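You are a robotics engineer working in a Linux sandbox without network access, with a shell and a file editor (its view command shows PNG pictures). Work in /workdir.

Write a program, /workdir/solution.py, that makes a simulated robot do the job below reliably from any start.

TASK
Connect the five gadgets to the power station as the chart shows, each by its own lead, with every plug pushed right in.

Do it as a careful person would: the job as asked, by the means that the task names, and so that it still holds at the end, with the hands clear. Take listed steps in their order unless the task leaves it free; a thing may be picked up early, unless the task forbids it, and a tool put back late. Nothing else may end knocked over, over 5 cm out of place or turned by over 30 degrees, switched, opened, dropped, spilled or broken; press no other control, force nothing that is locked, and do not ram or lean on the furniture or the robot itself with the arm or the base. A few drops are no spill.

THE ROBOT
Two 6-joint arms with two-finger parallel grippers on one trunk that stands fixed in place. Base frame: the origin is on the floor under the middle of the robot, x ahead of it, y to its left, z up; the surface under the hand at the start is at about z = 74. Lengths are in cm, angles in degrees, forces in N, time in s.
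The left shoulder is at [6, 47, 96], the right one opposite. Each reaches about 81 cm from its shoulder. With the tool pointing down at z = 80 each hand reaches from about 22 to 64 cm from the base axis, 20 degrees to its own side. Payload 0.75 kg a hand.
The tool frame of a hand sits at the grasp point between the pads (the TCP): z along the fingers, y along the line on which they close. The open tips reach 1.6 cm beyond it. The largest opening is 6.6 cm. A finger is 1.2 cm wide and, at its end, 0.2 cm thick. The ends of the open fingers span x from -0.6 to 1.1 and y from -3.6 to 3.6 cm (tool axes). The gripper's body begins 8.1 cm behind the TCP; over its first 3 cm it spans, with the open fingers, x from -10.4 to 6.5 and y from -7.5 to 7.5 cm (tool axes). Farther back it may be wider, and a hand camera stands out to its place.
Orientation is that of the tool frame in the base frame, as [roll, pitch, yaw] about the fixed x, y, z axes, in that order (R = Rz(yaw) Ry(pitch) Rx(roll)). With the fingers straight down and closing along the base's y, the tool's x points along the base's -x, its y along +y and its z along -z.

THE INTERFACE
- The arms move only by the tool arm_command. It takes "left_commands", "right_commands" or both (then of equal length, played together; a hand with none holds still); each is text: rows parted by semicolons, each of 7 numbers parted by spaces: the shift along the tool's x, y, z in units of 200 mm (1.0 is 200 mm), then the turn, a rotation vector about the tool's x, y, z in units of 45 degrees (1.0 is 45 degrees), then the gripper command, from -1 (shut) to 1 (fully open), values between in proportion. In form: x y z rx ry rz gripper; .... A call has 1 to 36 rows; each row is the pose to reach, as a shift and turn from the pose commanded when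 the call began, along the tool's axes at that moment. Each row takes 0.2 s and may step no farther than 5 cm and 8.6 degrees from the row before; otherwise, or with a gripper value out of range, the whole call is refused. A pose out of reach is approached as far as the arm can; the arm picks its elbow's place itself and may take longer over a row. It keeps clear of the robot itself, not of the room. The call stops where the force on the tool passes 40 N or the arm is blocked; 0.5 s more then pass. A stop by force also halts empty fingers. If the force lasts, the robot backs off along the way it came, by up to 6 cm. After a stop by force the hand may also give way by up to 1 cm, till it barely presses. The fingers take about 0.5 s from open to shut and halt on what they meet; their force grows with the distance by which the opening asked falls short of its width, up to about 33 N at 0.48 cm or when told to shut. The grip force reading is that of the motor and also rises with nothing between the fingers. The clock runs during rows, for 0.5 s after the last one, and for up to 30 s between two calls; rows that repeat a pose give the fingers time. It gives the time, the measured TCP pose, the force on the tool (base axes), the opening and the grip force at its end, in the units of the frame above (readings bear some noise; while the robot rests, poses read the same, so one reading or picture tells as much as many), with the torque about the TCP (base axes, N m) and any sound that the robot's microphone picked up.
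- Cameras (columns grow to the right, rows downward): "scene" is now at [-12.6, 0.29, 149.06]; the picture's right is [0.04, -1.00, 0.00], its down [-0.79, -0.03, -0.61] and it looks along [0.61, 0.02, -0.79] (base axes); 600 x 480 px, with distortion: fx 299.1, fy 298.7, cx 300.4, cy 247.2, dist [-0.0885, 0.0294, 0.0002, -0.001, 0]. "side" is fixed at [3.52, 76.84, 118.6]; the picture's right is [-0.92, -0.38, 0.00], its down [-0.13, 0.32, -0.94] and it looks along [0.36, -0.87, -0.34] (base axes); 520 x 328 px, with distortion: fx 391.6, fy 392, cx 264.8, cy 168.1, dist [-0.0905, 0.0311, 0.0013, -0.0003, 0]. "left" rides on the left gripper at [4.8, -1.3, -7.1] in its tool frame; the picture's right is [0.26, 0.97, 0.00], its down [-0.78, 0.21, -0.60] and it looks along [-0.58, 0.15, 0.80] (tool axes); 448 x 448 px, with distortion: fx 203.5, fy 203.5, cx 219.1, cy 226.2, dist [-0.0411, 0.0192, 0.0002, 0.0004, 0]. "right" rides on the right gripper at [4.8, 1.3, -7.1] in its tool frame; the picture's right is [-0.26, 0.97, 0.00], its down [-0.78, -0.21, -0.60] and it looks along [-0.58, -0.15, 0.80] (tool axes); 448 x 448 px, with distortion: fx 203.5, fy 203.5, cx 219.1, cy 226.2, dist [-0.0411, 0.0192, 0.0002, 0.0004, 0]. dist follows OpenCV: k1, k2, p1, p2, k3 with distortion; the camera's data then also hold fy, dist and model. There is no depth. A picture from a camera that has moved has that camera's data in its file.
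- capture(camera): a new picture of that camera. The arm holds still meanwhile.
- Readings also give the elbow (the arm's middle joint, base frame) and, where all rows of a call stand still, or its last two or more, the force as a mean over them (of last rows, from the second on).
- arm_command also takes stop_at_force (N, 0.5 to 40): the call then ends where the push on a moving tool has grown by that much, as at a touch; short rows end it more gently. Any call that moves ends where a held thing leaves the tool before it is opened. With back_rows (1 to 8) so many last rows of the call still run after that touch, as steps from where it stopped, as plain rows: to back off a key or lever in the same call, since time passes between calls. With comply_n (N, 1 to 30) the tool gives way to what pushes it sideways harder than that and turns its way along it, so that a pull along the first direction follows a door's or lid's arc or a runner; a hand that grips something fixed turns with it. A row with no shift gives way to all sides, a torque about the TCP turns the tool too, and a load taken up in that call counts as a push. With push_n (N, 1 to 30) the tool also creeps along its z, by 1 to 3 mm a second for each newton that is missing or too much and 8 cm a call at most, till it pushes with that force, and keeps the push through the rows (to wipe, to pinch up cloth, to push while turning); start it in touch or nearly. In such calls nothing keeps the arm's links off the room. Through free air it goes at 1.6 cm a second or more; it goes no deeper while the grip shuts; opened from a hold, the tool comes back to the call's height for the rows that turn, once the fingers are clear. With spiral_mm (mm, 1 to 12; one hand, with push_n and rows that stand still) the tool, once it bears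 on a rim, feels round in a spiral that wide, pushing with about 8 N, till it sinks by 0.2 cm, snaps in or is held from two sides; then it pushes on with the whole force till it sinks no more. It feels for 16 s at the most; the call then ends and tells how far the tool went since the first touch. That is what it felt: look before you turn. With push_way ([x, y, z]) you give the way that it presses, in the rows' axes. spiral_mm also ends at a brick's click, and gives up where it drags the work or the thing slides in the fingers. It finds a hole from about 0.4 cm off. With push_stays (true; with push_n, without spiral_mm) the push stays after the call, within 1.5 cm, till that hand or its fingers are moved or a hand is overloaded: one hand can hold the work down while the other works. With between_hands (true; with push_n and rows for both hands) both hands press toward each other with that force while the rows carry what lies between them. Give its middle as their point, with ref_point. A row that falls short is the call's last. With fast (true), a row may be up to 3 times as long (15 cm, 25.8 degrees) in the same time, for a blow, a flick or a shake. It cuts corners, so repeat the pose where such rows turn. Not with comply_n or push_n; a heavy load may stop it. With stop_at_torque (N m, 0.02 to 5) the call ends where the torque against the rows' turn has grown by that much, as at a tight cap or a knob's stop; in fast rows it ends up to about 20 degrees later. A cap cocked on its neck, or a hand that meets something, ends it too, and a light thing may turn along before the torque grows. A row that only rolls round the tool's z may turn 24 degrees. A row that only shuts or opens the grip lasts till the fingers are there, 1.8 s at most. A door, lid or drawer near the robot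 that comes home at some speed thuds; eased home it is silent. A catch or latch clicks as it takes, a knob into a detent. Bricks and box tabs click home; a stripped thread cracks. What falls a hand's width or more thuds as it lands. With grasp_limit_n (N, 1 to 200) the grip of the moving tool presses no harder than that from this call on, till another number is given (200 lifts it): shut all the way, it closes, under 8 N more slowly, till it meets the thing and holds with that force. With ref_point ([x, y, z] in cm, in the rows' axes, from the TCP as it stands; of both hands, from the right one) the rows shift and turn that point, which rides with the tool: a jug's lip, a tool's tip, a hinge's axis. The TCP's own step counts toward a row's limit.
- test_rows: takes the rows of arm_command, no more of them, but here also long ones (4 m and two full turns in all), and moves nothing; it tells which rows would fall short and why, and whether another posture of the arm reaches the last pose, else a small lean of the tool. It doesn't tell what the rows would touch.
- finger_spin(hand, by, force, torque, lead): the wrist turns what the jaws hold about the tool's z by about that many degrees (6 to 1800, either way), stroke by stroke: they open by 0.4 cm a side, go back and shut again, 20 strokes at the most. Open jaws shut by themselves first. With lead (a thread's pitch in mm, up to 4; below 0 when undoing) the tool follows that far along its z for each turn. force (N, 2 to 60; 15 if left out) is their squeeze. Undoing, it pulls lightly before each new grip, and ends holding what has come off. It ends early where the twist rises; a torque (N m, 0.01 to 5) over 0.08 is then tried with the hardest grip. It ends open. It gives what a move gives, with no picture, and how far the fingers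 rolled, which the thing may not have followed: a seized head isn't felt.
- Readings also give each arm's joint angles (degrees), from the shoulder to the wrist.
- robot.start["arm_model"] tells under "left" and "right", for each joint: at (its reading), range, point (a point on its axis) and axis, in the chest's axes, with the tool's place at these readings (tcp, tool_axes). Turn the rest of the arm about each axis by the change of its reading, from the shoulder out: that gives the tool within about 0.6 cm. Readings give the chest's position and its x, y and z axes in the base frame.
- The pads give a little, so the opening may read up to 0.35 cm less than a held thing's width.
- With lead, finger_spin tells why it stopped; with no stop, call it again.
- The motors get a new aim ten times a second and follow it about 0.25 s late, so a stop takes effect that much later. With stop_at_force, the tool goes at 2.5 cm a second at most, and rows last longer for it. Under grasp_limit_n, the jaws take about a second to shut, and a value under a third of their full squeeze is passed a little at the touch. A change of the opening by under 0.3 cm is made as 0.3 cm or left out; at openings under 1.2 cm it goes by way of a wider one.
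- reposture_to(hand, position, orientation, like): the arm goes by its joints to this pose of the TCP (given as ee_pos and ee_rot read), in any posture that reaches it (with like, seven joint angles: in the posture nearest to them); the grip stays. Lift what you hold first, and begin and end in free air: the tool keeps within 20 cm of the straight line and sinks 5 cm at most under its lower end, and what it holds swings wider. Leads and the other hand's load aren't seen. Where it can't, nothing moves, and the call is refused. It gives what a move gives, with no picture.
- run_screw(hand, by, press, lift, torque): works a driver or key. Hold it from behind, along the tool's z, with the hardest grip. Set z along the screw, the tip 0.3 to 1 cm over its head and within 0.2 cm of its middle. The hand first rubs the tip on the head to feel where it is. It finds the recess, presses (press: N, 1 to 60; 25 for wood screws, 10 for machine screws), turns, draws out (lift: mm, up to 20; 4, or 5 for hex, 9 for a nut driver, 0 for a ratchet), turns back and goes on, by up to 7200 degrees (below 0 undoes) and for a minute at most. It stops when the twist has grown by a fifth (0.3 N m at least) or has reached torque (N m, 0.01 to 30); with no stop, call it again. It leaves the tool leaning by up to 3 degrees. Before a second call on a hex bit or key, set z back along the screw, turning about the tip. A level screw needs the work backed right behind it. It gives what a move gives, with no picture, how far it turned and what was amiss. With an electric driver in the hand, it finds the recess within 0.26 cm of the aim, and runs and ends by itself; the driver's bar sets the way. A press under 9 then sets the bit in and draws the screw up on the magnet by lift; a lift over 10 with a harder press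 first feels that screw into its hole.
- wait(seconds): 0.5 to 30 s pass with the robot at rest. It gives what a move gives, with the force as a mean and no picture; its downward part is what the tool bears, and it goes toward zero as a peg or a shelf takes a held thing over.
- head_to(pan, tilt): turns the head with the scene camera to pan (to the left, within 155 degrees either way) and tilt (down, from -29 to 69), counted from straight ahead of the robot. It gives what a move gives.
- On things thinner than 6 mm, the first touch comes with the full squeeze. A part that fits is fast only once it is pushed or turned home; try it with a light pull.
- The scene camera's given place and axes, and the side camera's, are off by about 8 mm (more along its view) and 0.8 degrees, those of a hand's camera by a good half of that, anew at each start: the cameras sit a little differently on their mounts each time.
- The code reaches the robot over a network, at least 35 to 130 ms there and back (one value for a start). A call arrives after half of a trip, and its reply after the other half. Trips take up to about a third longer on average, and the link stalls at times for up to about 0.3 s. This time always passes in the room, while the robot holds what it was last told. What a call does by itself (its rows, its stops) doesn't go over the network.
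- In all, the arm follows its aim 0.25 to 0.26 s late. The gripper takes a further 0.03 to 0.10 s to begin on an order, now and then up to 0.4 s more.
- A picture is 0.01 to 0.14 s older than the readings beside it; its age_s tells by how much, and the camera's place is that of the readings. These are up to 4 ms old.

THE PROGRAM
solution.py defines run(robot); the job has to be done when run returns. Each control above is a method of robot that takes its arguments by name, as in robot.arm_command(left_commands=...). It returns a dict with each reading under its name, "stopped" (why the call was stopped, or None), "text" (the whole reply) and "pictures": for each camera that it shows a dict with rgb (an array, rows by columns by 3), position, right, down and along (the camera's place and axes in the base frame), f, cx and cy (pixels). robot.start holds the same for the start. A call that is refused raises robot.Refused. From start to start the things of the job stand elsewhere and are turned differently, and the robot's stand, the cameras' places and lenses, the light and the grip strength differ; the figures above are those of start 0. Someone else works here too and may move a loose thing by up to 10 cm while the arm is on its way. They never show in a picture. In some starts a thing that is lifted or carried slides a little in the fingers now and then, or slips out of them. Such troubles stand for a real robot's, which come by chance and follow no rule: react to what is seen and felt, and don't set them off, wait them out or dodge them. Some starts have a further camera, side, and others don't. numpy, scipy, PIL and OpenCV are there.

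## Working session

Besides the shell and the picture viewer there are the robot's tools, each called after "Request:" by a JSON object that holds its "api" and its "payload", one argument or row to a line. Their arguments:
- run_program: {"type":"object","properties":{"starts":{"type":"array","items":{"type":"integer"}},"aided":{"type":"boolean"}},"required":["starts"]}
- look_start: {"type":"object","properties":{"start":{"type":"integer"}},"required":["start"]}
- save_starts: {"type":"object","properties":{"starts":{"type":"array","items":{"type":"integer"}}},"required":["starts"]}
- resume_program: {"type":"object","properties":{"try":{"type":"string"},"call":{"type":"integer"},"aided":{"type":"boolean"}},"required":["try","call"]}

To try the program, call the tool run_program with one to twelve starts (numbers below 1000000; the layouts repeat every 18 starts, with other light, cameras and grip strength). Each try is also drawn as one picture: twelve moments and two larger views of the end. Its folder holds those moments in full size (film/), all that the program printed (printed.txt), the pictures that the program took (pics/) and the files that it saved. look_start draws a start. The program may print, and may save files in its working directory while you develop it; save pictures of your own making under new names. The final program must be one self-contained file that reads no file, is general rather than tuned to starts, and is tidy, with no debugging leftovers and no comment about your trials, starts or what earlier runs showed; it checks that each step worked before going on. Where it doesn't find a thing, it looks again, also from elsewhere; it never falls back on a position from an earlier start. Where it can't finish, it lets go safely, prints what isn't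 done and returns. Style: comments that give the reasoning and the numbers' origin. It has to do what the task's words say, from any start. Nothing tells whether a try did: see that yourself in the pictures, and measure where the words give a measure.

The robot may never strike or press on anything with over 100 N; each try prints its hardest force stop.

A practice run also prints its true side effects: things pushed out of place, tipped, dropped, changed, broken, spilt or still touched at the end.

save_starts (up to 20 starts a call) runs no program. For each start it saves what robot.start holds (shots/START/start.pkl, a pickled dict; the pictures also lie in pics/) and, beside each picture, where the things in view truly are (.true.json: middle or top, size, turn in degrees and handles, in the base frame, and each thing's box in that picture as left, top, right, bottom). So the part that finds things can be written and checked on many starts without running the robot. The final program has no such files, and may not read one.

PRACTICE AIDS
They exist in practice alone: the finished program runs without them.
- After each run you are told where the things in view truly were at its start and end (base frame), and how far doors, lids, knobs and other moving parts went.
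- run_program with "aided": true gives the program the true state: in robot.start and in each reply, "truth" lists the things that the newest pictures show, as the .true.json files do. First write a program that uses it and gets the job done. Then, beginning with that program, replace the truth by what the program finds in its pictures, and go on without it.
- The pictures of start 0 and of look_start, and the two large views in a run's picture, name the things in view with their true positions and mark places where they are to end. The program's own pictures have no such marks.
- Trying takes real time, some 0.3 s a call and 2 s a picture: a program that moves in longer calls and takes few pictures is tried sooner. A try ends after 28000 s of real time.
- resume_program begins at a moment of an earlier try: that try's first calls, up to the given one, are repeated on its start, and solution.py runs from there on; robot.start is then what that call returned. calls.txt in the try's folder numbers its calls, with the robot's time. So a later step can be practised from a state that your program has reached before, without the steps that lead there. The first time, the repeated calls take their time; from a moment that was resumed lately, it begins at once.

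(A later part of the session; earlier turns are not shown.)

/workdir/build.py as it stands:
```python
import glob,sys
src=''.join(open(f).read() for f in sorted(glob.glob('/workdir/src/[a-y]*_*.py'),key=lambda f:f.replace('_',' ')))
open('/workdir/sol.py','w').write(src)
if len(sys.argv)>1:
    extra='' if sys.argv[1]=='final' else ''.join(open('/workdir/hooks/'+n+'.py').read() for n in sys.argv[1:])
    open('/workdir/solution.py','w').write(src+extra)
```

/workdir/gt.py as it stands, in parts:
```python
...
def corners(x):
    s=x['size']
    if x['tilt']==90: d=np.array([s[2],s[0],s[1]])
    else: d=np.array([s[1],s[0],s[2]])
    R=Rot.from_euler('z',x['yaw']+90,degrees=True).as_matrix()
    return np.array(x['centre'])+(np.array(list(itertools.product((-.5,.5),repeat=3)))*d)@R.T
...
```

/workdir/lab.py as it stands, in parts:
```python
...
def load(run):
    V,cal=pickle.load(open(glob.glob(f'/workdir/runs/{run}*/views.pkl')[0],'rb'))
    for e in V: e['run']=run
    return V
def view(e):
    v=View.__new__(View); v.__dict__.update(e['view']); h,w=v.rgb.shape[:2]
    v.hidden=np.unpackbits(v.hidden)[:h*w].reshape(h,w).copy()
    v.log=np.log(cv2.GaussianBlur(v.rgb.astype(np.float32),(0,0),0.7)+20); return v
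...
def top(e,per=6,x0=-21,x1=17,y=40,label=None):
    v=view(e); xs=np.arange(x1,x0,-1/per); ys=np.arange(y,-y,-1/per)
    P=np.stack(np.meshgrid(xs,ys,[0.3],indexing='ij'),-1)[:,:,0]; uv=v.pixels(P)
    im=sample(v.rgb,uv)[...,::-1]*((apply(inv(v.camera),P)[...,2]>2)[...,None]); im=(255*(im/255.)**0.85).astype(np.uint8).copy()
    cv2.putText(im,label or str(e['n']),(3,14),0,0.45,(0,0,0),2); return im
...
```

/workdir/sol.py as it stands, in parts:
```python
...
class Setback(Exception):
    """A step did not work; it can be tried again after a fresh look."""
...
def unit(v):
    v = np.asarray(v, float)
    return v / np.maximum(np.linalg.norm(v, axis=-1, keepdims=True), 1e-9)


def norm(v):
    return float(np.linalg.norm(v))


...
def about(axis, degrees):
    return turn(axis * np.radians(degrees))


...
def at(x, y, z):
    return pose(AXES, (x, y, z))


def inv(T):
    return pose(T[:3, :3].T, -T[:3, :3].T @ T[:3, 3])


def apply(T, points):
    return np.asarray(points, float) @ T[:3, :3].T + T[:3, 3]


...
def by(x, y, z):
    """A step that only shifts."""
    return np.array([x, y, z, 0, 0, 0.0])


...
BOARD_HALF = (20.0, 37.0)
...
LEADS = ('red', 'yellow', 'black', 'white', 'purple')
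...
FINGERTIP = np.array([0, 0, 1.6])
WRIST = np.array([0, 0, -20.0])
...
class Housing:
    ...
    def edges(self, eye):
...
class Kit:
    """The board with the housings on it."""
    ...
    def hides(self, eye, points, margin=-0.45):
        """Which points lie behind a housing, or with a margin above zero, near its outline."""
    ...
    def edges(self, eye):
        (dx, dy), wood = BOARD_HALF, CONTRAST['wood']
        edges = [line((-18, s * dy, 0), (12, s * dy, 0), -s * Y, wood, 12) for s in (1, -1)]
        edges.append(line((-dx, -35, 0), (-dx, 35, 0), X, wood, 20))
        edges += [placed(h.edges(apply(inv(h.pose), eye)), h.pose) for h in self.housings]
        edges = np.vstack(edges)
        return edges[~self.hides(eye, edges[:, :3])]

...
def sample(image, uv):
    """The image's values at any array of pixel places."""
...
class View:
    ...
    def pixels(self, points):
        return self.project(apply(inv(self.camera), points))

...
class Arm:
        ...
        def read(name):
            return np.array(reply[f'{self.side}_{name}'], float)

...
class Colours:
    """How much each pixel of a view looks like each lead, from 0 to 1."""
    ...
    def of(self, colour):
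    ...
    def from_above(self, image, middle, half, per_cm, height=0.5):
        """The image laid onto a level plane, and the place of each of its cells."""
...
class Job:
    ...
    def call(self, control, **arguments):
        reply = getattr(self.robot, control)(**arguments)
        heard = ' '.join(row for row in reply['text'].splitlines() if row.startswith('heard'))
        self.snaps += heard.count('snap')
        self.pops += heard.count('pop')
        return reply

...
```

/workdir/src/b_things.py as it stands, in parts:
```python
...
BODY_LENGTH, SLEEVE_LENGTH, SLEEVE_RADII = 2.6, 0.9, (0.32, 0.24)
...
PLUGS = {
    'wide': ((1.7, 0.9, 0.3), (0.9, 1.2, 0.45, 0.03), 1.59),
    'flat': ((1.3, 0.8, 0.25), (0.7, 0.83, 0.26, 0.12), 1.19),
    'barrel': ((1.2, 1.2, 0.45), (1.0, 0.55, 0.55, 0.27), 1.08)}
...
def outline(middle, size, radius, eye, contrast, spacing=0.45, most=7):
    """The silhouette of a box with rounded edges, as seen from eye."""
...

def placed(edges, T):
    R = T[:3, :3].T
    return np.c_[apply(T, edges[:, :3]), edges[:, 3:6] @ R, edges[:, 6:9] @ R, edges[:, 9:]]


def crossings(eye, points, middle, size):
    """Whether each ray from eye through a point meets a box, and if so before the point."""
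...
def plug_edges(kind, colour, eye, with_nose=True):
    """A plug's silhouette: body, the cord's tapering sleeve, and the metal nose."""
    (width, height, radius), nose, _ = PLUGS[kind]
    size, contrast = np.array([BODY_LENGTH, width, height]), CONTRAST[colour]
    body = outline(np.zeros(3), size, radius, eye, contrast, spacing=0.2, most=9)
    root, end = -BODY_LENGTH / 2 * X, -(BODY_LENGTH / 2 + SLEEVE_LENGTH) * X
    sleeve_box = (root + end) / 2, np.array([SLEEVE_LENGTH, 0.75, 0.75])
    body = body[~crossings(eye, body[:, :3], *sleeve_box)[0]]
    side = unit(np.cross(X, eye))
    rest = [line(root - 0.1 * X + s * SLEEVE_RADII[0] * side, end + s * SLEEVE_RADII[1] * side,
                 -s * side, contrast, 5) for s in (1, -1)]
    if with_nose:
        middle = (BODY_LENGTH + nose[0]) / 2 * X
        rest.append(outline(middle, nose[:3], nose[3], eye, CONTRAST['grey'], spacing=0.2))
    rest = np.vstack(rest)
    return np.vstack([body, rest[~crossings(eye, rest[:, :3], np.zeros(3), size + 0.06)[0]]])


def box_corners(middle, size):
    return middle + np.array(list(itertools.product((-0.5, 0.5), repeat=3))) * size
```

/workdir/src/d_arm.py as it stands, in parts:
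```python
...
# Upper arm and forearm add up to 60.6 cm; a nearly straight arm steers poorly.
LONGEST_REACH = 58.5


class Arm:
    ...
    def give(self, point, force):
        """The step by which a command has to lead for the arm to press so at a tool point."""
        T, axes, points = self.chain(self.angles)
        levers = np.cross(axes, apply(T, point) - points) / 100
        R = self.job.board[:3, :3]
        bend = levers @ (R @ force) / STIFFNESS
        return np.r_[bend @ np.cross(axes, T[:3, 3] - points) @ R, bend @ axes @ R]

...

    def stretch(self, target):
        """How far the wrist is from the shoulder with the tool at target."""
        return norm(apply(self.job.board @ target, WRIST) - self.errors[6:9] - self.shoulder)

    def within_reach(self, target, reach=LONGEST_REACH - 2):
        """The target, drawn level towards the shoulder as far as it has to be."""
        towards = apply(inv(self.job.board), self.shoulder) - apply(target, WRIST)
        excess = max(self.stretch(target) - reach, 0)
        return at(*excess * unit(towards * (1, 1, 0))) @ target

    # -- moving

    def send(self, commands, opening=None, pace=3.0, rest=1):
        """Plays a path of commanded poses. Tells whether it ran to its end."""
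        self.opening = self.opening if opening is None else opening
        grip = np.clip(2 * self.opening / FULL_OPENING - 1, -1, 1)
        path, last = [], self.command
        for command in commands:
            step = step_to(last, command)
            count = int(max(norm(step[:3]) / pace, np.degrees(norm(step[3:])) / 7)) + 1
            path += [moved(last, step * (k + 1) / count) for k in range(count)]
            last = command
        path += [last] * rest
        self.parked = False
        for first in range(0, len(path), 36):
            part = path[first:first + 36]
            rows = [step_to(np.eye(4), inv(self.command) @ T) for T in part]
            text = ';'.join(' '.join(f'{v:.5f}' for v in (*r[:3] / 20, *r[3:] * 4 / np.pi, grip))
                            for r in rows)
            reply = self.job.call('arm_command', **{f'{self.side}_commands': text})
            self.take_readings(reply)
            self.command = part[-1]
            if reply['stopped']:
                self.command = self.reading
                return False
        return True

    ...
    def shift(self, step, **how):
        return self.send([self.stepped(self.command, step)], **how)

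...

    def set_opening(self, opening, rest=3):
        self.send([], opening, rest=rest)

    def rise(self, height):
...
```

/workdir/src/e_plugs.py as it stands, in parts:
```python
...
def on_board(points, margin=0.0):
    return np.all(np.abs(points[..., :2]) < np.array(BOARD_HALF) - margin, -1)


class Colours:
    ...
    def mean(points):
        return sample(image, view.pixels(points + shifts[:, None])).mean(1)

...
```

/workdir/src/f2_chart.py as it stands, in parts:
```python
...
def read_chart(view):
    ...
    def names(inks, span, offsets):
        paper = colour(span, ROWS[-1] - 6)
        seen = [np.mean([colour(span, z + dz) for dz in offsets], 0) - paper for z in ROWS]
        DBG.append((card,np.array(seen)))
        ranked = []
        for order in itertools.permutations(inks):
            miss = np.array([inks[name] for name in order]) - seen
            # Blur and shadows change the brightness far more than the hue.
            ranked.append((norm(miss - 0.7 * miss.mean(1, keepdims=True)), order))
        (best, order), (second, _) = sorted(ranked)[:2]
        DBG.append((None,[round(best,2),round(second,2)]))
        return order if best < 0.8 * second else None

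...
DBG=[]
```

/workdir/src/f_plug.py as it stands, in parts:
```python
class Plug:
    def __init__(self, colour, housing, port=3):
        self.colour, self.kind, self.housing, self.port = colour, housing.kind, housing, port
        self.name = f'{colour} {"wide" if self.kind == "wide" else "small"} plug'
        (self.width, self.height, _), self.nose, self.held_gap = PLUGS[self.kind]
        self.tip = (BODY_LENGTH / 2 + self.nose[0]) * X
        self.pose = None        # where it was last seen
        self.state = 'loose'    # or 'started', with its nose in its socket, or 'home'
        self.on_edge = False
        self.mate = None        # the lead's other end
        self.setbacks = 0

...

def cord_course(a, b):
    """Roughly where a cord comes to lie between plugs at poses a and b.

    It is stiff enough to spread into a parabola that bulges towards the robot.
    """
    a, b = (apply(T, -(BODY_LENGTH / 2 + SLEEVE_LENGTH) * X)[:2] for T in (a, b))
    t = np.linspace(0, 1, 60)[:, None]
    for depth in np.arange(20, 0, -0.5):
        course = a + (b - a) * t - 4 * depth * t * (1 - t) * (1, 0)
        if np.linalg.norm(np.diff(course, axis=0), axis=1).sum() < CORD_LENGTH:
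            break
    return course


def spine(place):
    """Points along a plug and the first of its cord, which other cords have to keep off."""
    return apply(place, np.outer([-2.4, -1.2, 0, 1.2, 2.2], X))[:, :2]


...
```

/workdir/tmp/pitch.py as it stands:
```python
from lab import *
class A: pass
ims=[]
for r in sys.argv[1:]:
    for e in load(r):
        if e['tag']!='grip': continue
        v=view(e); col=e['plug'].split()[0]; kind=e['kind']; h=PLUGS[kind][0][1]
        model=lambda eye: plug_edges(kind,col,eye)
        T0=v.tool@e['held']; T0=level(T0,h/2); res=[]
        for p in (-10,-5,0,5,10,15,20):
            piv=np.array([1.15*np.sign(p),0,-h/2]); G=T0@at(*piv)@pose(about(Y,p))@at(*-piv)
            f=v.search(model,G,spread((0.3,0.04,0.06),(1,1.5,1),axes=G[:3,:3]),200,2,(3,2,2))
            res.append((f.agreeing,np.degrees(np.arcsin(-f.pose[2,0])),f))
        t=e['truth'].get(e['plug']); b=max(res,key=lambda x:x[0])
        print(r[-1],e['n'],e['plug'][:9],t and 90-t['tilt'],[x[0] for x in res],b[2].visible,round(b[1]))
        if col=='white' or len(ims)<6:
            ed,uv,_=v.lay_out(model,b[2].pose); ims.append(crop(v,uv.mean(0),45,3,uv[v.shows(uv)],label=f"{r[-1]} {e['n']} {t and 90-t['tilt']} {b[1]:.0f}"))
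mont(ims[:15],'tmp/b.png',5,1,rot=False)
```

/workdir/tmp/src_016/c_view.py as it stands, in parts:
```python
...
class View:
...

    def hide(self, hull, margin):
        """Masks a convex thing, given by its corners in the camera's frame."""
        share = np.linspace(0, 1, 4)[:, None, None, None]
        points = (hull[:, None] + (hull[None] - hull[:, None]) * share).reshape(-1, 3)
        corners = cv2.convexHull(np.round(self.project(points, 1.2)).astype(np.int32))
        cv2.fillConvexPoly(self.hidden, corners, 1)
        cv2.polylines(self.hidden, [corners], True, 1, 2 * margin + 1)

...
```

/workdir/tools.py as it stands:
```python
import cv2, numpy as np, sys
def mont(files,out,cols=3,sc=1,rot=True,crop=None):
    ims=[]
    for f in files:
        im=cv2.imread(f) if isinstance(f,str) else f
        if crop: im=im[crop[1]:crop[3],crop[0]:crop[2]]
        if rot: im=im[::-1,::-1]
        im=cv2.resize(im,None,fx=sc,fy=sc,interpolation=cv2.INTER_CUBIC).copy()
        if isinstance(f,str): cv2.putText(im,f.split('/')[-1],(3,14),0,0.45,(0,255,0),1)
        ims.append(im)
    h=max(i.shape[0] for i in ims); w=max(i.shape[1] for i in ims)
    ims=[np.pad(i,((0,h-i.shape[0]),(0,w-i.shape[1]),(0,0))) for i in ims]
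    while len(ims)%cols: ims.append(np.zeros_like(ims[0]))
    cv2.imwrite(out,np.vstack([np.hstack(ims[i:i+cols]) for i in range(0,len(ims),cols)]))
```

View /workdir/tmp/b.png

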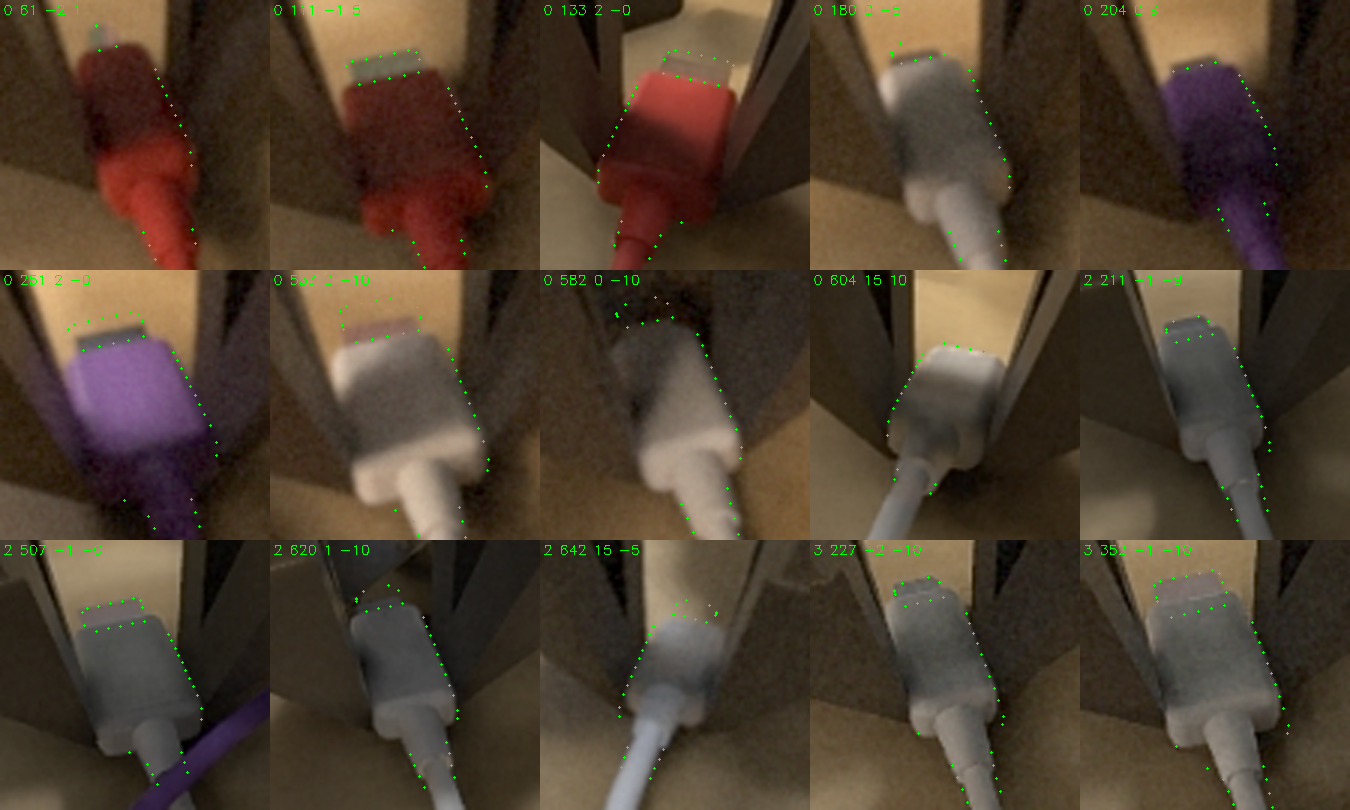

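```bash
cd /workdir; python3 - <<'EOF'
s=open('src/b_things.py').read()
s=s.replace('''def placed(edges, T):''','''def corner_arcs(size, radius, eye, contrast, count=16):
    """The parts of that silhouette that run round the box's corners."""
    first = unit(np.cross(eye, X + 0.01 * Y))
    out = np.array([about(unit(eye), 360 * (k + 0.5) / count) @ first for k in range(count)])
    points = np.sign(out) * (np.asarray(size) / 2 - radius) + radius * out
    return np.c_[points, np.cross(unit(eye), out), -out, np.tile(contrast, (count, 1))]


def placed(edges, T):''')
s=s.replace('''    body = outline(np.zeros(3), size, radius, eye, contrast, spacing=0.2, most=9)
''','''    body = np.vstack([outline(np.zeros(3), size, radius, eye, contrast, spacing=0.2, most=9),
                      corner_arcs(size, radius, eye, contrast)])
''')
s=s.replace("np.array([SLEEVE_LENGTH, 0.75, 0.75])","np.array([SLEEVE_LENGTH, 0.66, 0.66])")
open('src/b_things.py','w').write(s)
s=open('src/c_view.py').read()
s=s.replace('''    def hide(self, hull, margin):
        """Masks a convex thing, given by its corners in the camera's frame."""''','''    def hide(self, hull, margin, hidden=1):
        """Masks or unmasks a convex thing, given by its corners in the camera's frame."""''')
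s=s.replace("cv2.fillConvexPoly(self.hidden, corners, 1)","cv2.fillConvexPoly(self.hidden, corners, hidden)").replace("True, 1, 2 * margin + 1","True, hidden, 2 * margin + 1")
open('src/c_view.py','w').write(s)
s=open('tmp/pitch.py').read()
s=s.replace("res=[]\n","res=[]\n        v.hide(apply(inv(v.camera)@T0,box_corners(np.array([-1.9,0,-0.2]),(1.4,PLUGS[kind][0][0],h-.4))),4,0)\n")
s=s.replace("print(r[-1],e['n'],e['plug'][:9],t and 90-t['tilt'],[x[0] for x in res],b[2].visible,round(b[1]))","OUT.append(f\"{e['plug'][:2]}{kind[0]} {t and 90-t['tilt']}:{b[1]:.0f} {res[2][0]}/{b[0]}/{b[2].visible}\")").replace("ims=[]","ims=[];OUT=[]")+"print(' | '.join(OUT))\n"
open('tmp/pitch.py','w').write(s)
EOF
python3 build.py; ./py tmp/pitch.py 019_start0 019_start2 019_start3
```

```text
reb -2:4 23/24/29 | rew -1:4 34/35/47 | rew 2:-0 34/34/45 | whf 0:-5 20/25/43 | puf 0:1 23/23/36 | puw 2:11 23/25/41 | blb 0:1 20/20/30 | blw 0:4 32/34/44 | blb 0:-5 15/15/33 | yew -1:8 25/27/43 | yef -2:-3 30/34/40 | yew 0:5 31/36/45 | whw 0:-5 18/24/48 | whf 0:-4 30/30/42 | whf 15:10 15/25/33 | reb -1:-5 23/26/35 | rew -2:-3 30/33/45 | whf -1:-10 24/27/43 | puf 0:1 32/32/38 | puw 0:-1 37/37/44 | blb -1:0 19/19/30 | yew -2:-4 32/33/50 | yef 1:-3 26/28/39 | yew 0:-0 32/32/46 | whw -1:-0 25/25/46 | whf 1:-5 26/31/43 | whf 15:9 19/26/35 | reb 0:-5 21/25/34 | rew -1:3 36/40/46 | rew -1:-4 40/42/50 | rew -1:-1 32/32/47 | rew 0:-3 29/31/44 | rew -1:-4 32/34/47 | whf -2:-10 22/27/43 | puf -1:3 28/31/37 | puw 0:4 29/32/44 | whw -1:-10 28/28/52 | whw 18:12 21/28/42 | whw 19:14 15/27/37 | blb -2:-5 20/21/33 | blb 3:5 16/17/29 | blw 1:-0 25/25/47 | whf 0:-9 20/25/42 | whf 7:7 31/32/37 | yew -1:3 28/33/45 | yef -2:-4 22/23/40
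```

View /workdir/tmp/b.png

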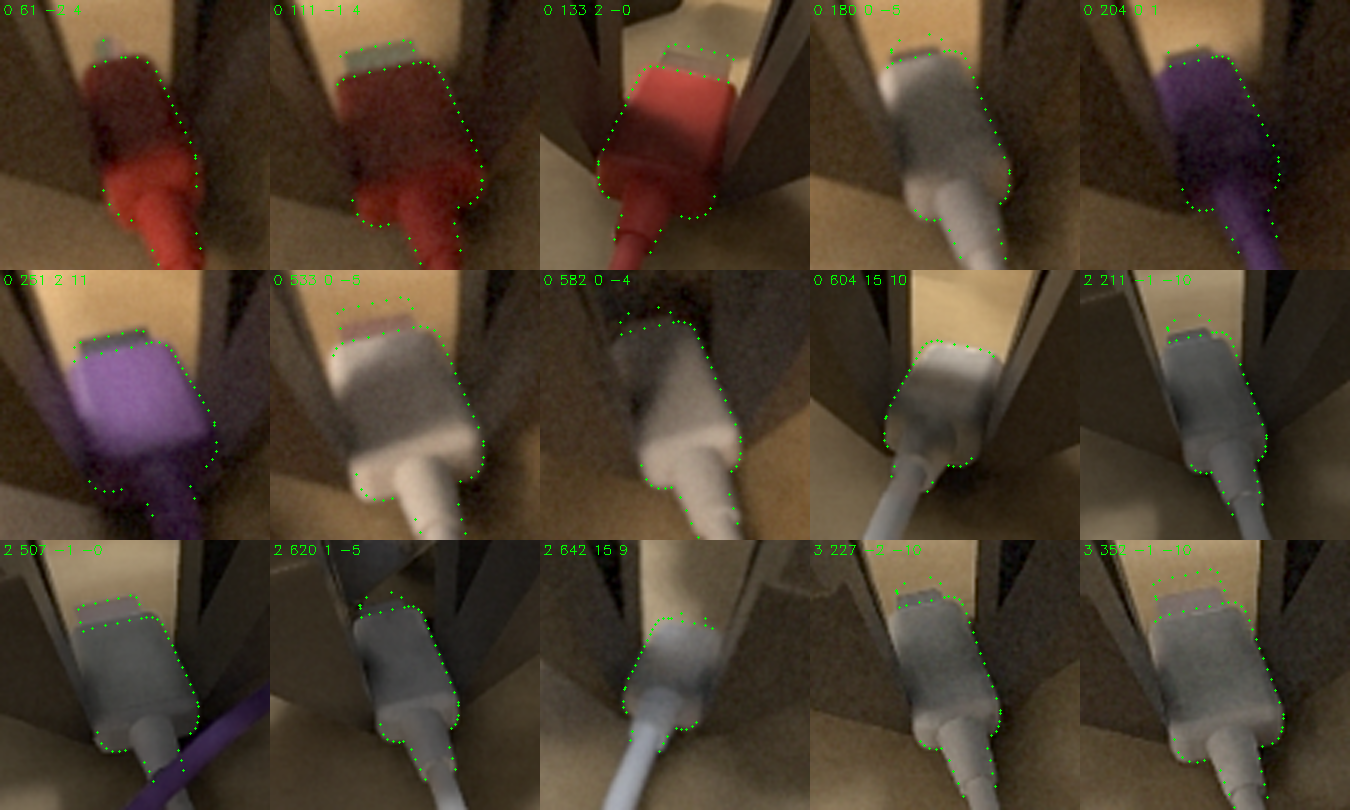

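```bash
cd /workdir; python3 - <<'EOF'
s=open('src/b_things.py').read()
s=s.replace('''    if with_nose:
        middle = (BODY_LENGTH + nose[0]) / 2 * X
        rest.append(''','''    middle = (BODY_LENGTH + nose[0]) / 2 * X
    if colour == 'white':       # it makes no edge against its nose
        body = body[~crossings(eye, body[:, :3], middle, np.add(nose[:3], 0.1))[0]]
    if with_nose:
        rest.append(''')
open('src/b_things.py','w').write(s)
EOF
python3 build.py; ./py tmp/pitch.py 019_start0 019_start2 019_start3 | tr '|' '\n' | grep wh | tr '\n' '|'
```

```text
 whf 0:-5 21/21/37 | whw 0:1 24/24/41 | whf 0:-4 27/27/36 | whf 15:11 17/22/28 | whf -1:-4 24/25/35 | whw -1:-0 25/25/39 | whf 1:-5 25/26/37 | whf 15:10 18/20/29 | whf -2:-4 22/26/36 | whw -1:-1 28/28/41 | whw 18:19 20/27/32 | whw 19:16 15/21/28 | whf 0:-10 21/22/36 | whf 7:8 24/25/30 |
```

```bash
cd /workdir; cp -r src tmp/src_019; python3 - <<'EOF'
s=open('src/f2_chart.py').read()
s=s.replace("        DBG.append((card,np.array(seen)))\n","").replace("        DBG.append((None,[round(best,2),round(second,2)]))\n","").replace("DBG=[]\n","")
open('src/f2_chart.py','w').write(s)

s=open('src/d_arm.py').read()
s=s.replace('''    def send(self, commands, opening=None, pace=3.0, rest=1):''','''    def send(self, commands, opening=None, pace=3.0, rest=1, **options):''')
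s=s.replace("self.job.call('arm_command', **{f'{self.side}_commands': text})","self.job.call('arm_command', **{f'{self.side}_commands': text}, **options)")
s=s.replace('''    def set_opening(self, opening, rest=3):
        self.send([], opening, rest=rest)
''','''    def set_opening(self, opening, **options):
        self.send([], opening, rest=3, **options)

    def bear_down(self, drop, force):
        """Lowers the tool by drop and presses it on the board. Returns the press as a step."""
        press = self.give(FINGERTIP, -force * Z)
        if not self.shift(by(0, 0, -drop) + press, pace=0.4, rest=3):
            raise Setback(f'the {self.side} hand met something on the board')
        return press
''')
s=s.replace('''    def stretch(self, target):
        """How far the wrist is from the shoulder with the tool at target."""
        return norm(apply(self.job.board @ target, WRIST) - self.errors[6:9] - self.shoulder)

    def within_reach(self, target, reach=LONGEST_REACH - 2):
        """The target, drawn level towards the shoulder as far as it has to be."""
        towards = apply(inv(self.job.board), self.shoulder) - apply(target, WRIST)
        excess = max(self.stretch(target) - reach, 0)
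        return at(*excess * unit(towards * (1, 1, 0))) @ target
''','''    def to_shoulder(self, wrists):
        return apply(inv(self.job.board), self.shoulder + self.errors[6:9]) - wrists

    def within_reach(self, target, reach=LONGEST_REACH - 2):
        """The target, drawn level towards the shoulder as far as it has to be."""
        way = self.to_shoulder(apply(target, WRIST))
        return at(*max(norm(way) - reach, 0) * unit(way * (1, 1, 0))) @ target

    def strain(self, places, margin=0.0):
        """The cost of having the fingertips at each place (x, y, z, yaw) with each of TILTS.

        Tilting draws the wrist back and so adds reach, but the pads then cover less of a plug.
        """
        x, y, z, yaw = np.moveaxis(np.asarray(places, float)[..., None], -2, 0)
        length, yaw, tilt = norm(FINGERTIP - WRIST), np.radians(yaw), np.radians(TILTS)
        back = length * np.sin(tilt)
        wrists = np.stack([x - back * np.cos(yaw), y - back * np.sin(yaw),
                           z + length * np.cos(tilt)], -1)
        spare = LONGEST_REACH - margin - np.linalg.norm(self.to_shoulder(wrists), axis=-1)
        return np.where(spare < 0, np.inf, np.abs(TILTS - 15) / 15 + np.maximum(3 - spare, 0) ** 2 / 4)
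''')
s=s.replace('''LONGEST_REACH = 58.5
''','''LONGEST_REACH = 58.5
TILTS = np.arange(0, 38)        # beyond these, the hand's camera would come near the board
''')
open('src/d_arm.py','w').write(s)

s=open('src/f_plug.py').read()
s=s.replace('''        self.state = 'loose'    # or 'started', with its nose in its socket, or 'home'
''','''        self.state = 'loose'    # or 'started', with its nose in its socket, or 'home'
''')
s=s.replace('''def cord_course(a, b):
    """Roughly where a cord comes to lie between plugs at poses a and b.

    It is stiff enough to spread into a parabola that bulges towards the robot.
    """
    a, b = (apply(T, -(BODY_LENGTH / 2 + SLEEVE_LENGTH) * X)[:2] for T in (a, b))
''','''def tail(place):
    return apply(place, -(BODY_LENGTH / 2 + SLEEVE_LENGTH) * X)[:2]


def cord_course(a, b):
    """Roughly where a cord comes to lie between plugs at poses a and b.

    It is stiff enough to spread into a parabola that bulges towards the robot.
    """
    a, b = tail(a), tail(b)
''')
s=s.replace('''def spine(place):''','''def outside(course, points):
    """How far points lie outside the loop that a cord forms with the housings; inside is < 0."""
    loop = np.vstack([(20, course[0, 1]), course, (20, course[-1, 1])]).astype(np.float32)
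    return -np.array([cv2.pointPolygonTest(loop, tuple(map(float, p[:2])), True) for p in points])


def spine(place):''')
open('src/f_plug.py','w').write(s)
EOF
cat > tmp/cordmap.py <<'EOF'
from lab import *
ims=[]
for r,k in (('019_start0',4),('019_start0',11),('019_start2',9),('019_start3',9),('015_start4',2),('016_start2',5)):
    V=[e for e in load(r) if e['tag']=='survey']; e=V[min(k,len(V)-1)]; v=view(e); c=Colours(v,Kit())
    m=np.max([c.of(x) for x in LEADS],0); a,_=c.from_above(m,(0,0),38,6); a=a[::-1,::-1][126:354]
    ims+=[top(e,6,y=38),np.dstack([(a>0.12)*120+(a>0.25)*135]*3).astype(np.uint8)]
mont(ims,'tmp/b.png',4,0.85,rot=False)
EOF
python3 build.py; ./py tmp/cordmap.py
```

```text
Traceback (most recent call last):
  File "/workdir/tmp/cordmap.py", line 4, in <module>
    V=[e for e in load(r) if e['tag']=='survey']; e=V[min(k,len(V)-1)]; v=view(e); c=Colours(v,Kit())
                                                    ~^^^^^^^^^^^^^^^^^
IndexError: list index out of range
```

View /workdir/tmp/b.png

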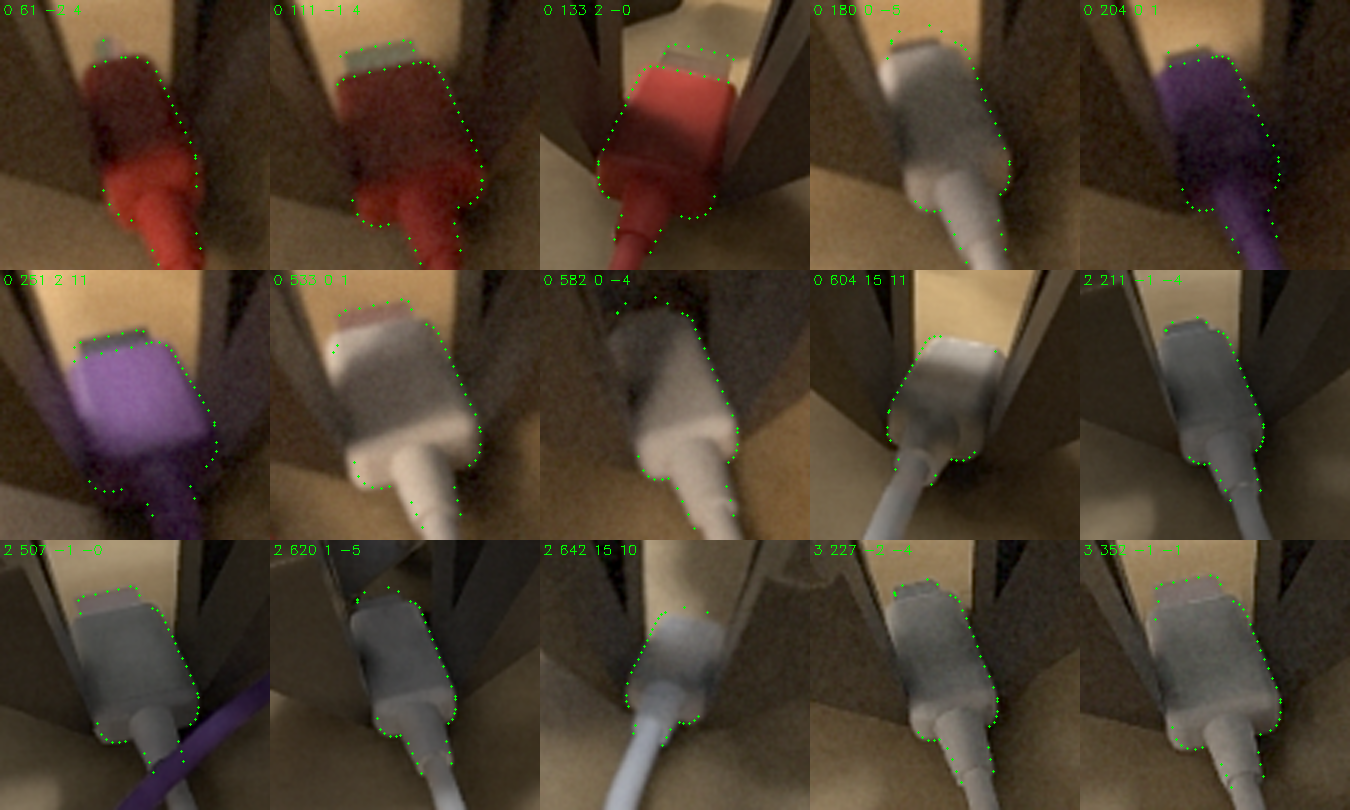

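```bash
cd /workdir; sed -i "s/,('015_start4',2),('016_start2',5)//" tmp/cordmap.py; ./py tmp/cordmap.py
```

```text
(no output)
```

View /workdir/tmp/b.png

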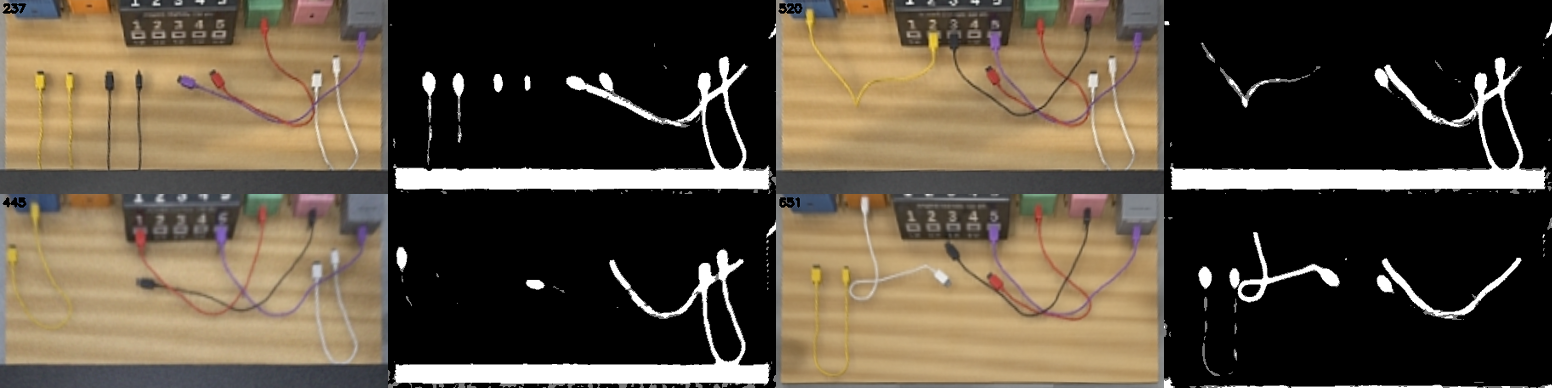

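```bash
cd /workdir; cat >> src/e_plugs.py <<'EOF'


def room_map(view, kit, per_cm=4):
    """A function that tells how far places on the board are from cords, plugs and edges.

    From the head a cord is one pixel wide and too pale for its hue to tell, so anything counts
    that stands out from its surroundings by more than the wood's grain does.
    """
    around = np.log(cv2.medianBlur(np.ascontiguousarray(view.rgb), 11).astype(np.float32) + 20)
    change = cv2.GaussianBlur(view.log, (0, 0), 0.6) - around
    light = change.mean(2, keepdims=True)
    marks = np.linalg.norm(change - 0.6 * light, axis=2)
    xs, ys = (np.arange(-half, half, 1 / per_cm) for half in BOARD_HALF)
    cells = np.stack(np.meshgrid(xs, ys, [0.3], indexing='ij'), -1)[:, :, 0]
    busy = (sample(marks, view.pixels(cells)) > 0.07) & on_board(cells, 1.5)
    busy |= kit.hides(view.camera[:3, 3], cells.reshape(-1, 3), 0).reshape(busy.shape)
    room = cv2.distanceTransform((~busy).astype(np.uint8), cv2.DIST_L2, 5) / per_cm
    return lambda points: sample(room, (points[..., ::-1] + BOARD_HALF[::-1]) * per_cm)
EOF
cat > tmp/cordmap.py <<'EOF'
from lab import *
ims=[]
for a in sys.argv[1:]:
    r,k=a.split(':'); k=int(k)
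    V=[e for e in load(r) if e['tag']=='survey']; e=V[min(k,len(V)-1)]; v=view(e); f=room_map(v,Kit())
    P=np.stack(np.meshgrid(np.arange(17,-21,-1/6),np.arange(38,-38,-1/6),indexing='ij'),-1)
    ims+=[top(e,6,y=38),np.dstack([np.clip(f(P)*80,0,255)]*3).astype(np.uint8)]
mont(ims,'tmp/b.png',4,0.85,rot=False)
EOF
python3 build.py; ./py tmp/cordmap.py 019_start0:4 019_start0:11 019_start2:9 019_start3:9
```

```text
(no output)
```

View /workdir/tmp/b.png

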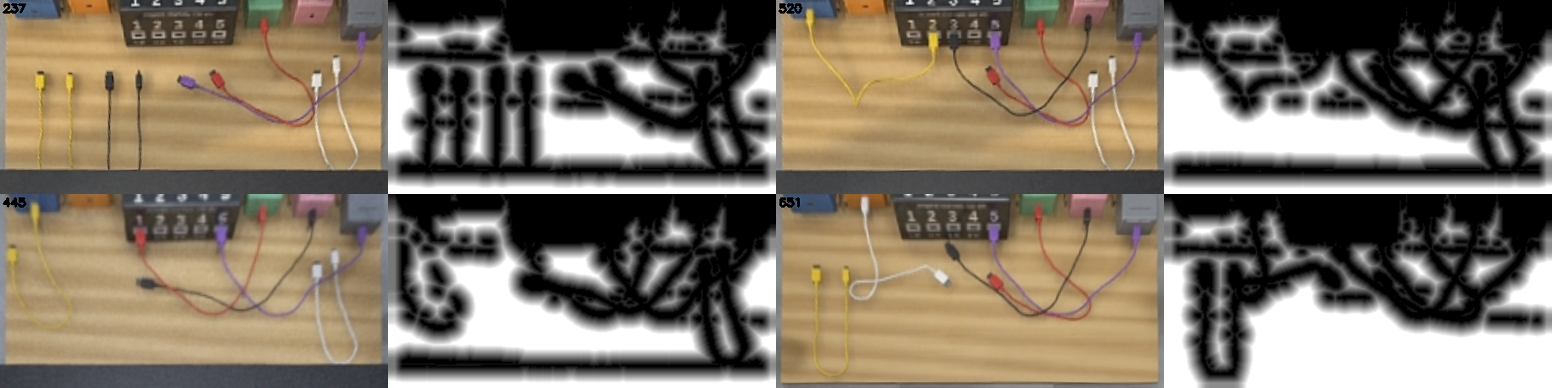

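```bash
cd /workdir; cat > tmp/cm2.py <<'EOF'
from lab import *
ims=[]
for a in '019_start0:11 019_start2:9 019_start3:9'.split():
    r,k=a.split(':'); k=int(k)
    V=[e for e in load(r) if e['tag']=='survey']; e=V[min(k,len(V)-1)]; v=view(e)
    P=np.stack(np.meshgrid(np.arange(17,-21,-1/6),np.arange(38,-38,-1/6),[0.3],indexing='ij'),-1)[:,:,0]
    for w,q in ((7,0.6),(5,0.6),(7,0.85)):
        around=np.log(cv2.medianBlur(np.ascontiguousarray(v.rgb),w).astype(np.float32)+20)
        ch=v.log-cv2.GaussianBlur(around,(0,0),0.7); m=np.linalg.norm(ch-q*ch.mean(2,keepdims=True),axis=2)
        m=sample(m,v.pixels(P)); ims.append(np.dstack([(m>0.04)*255,(m>0.06)*255,(m>0.09)*255]).astype(np.uint8))
mont(ims,'tmp/b.png',3,1,rot=False)
EOF
./py tmp/cm2.py
```

```text
(no output)
```

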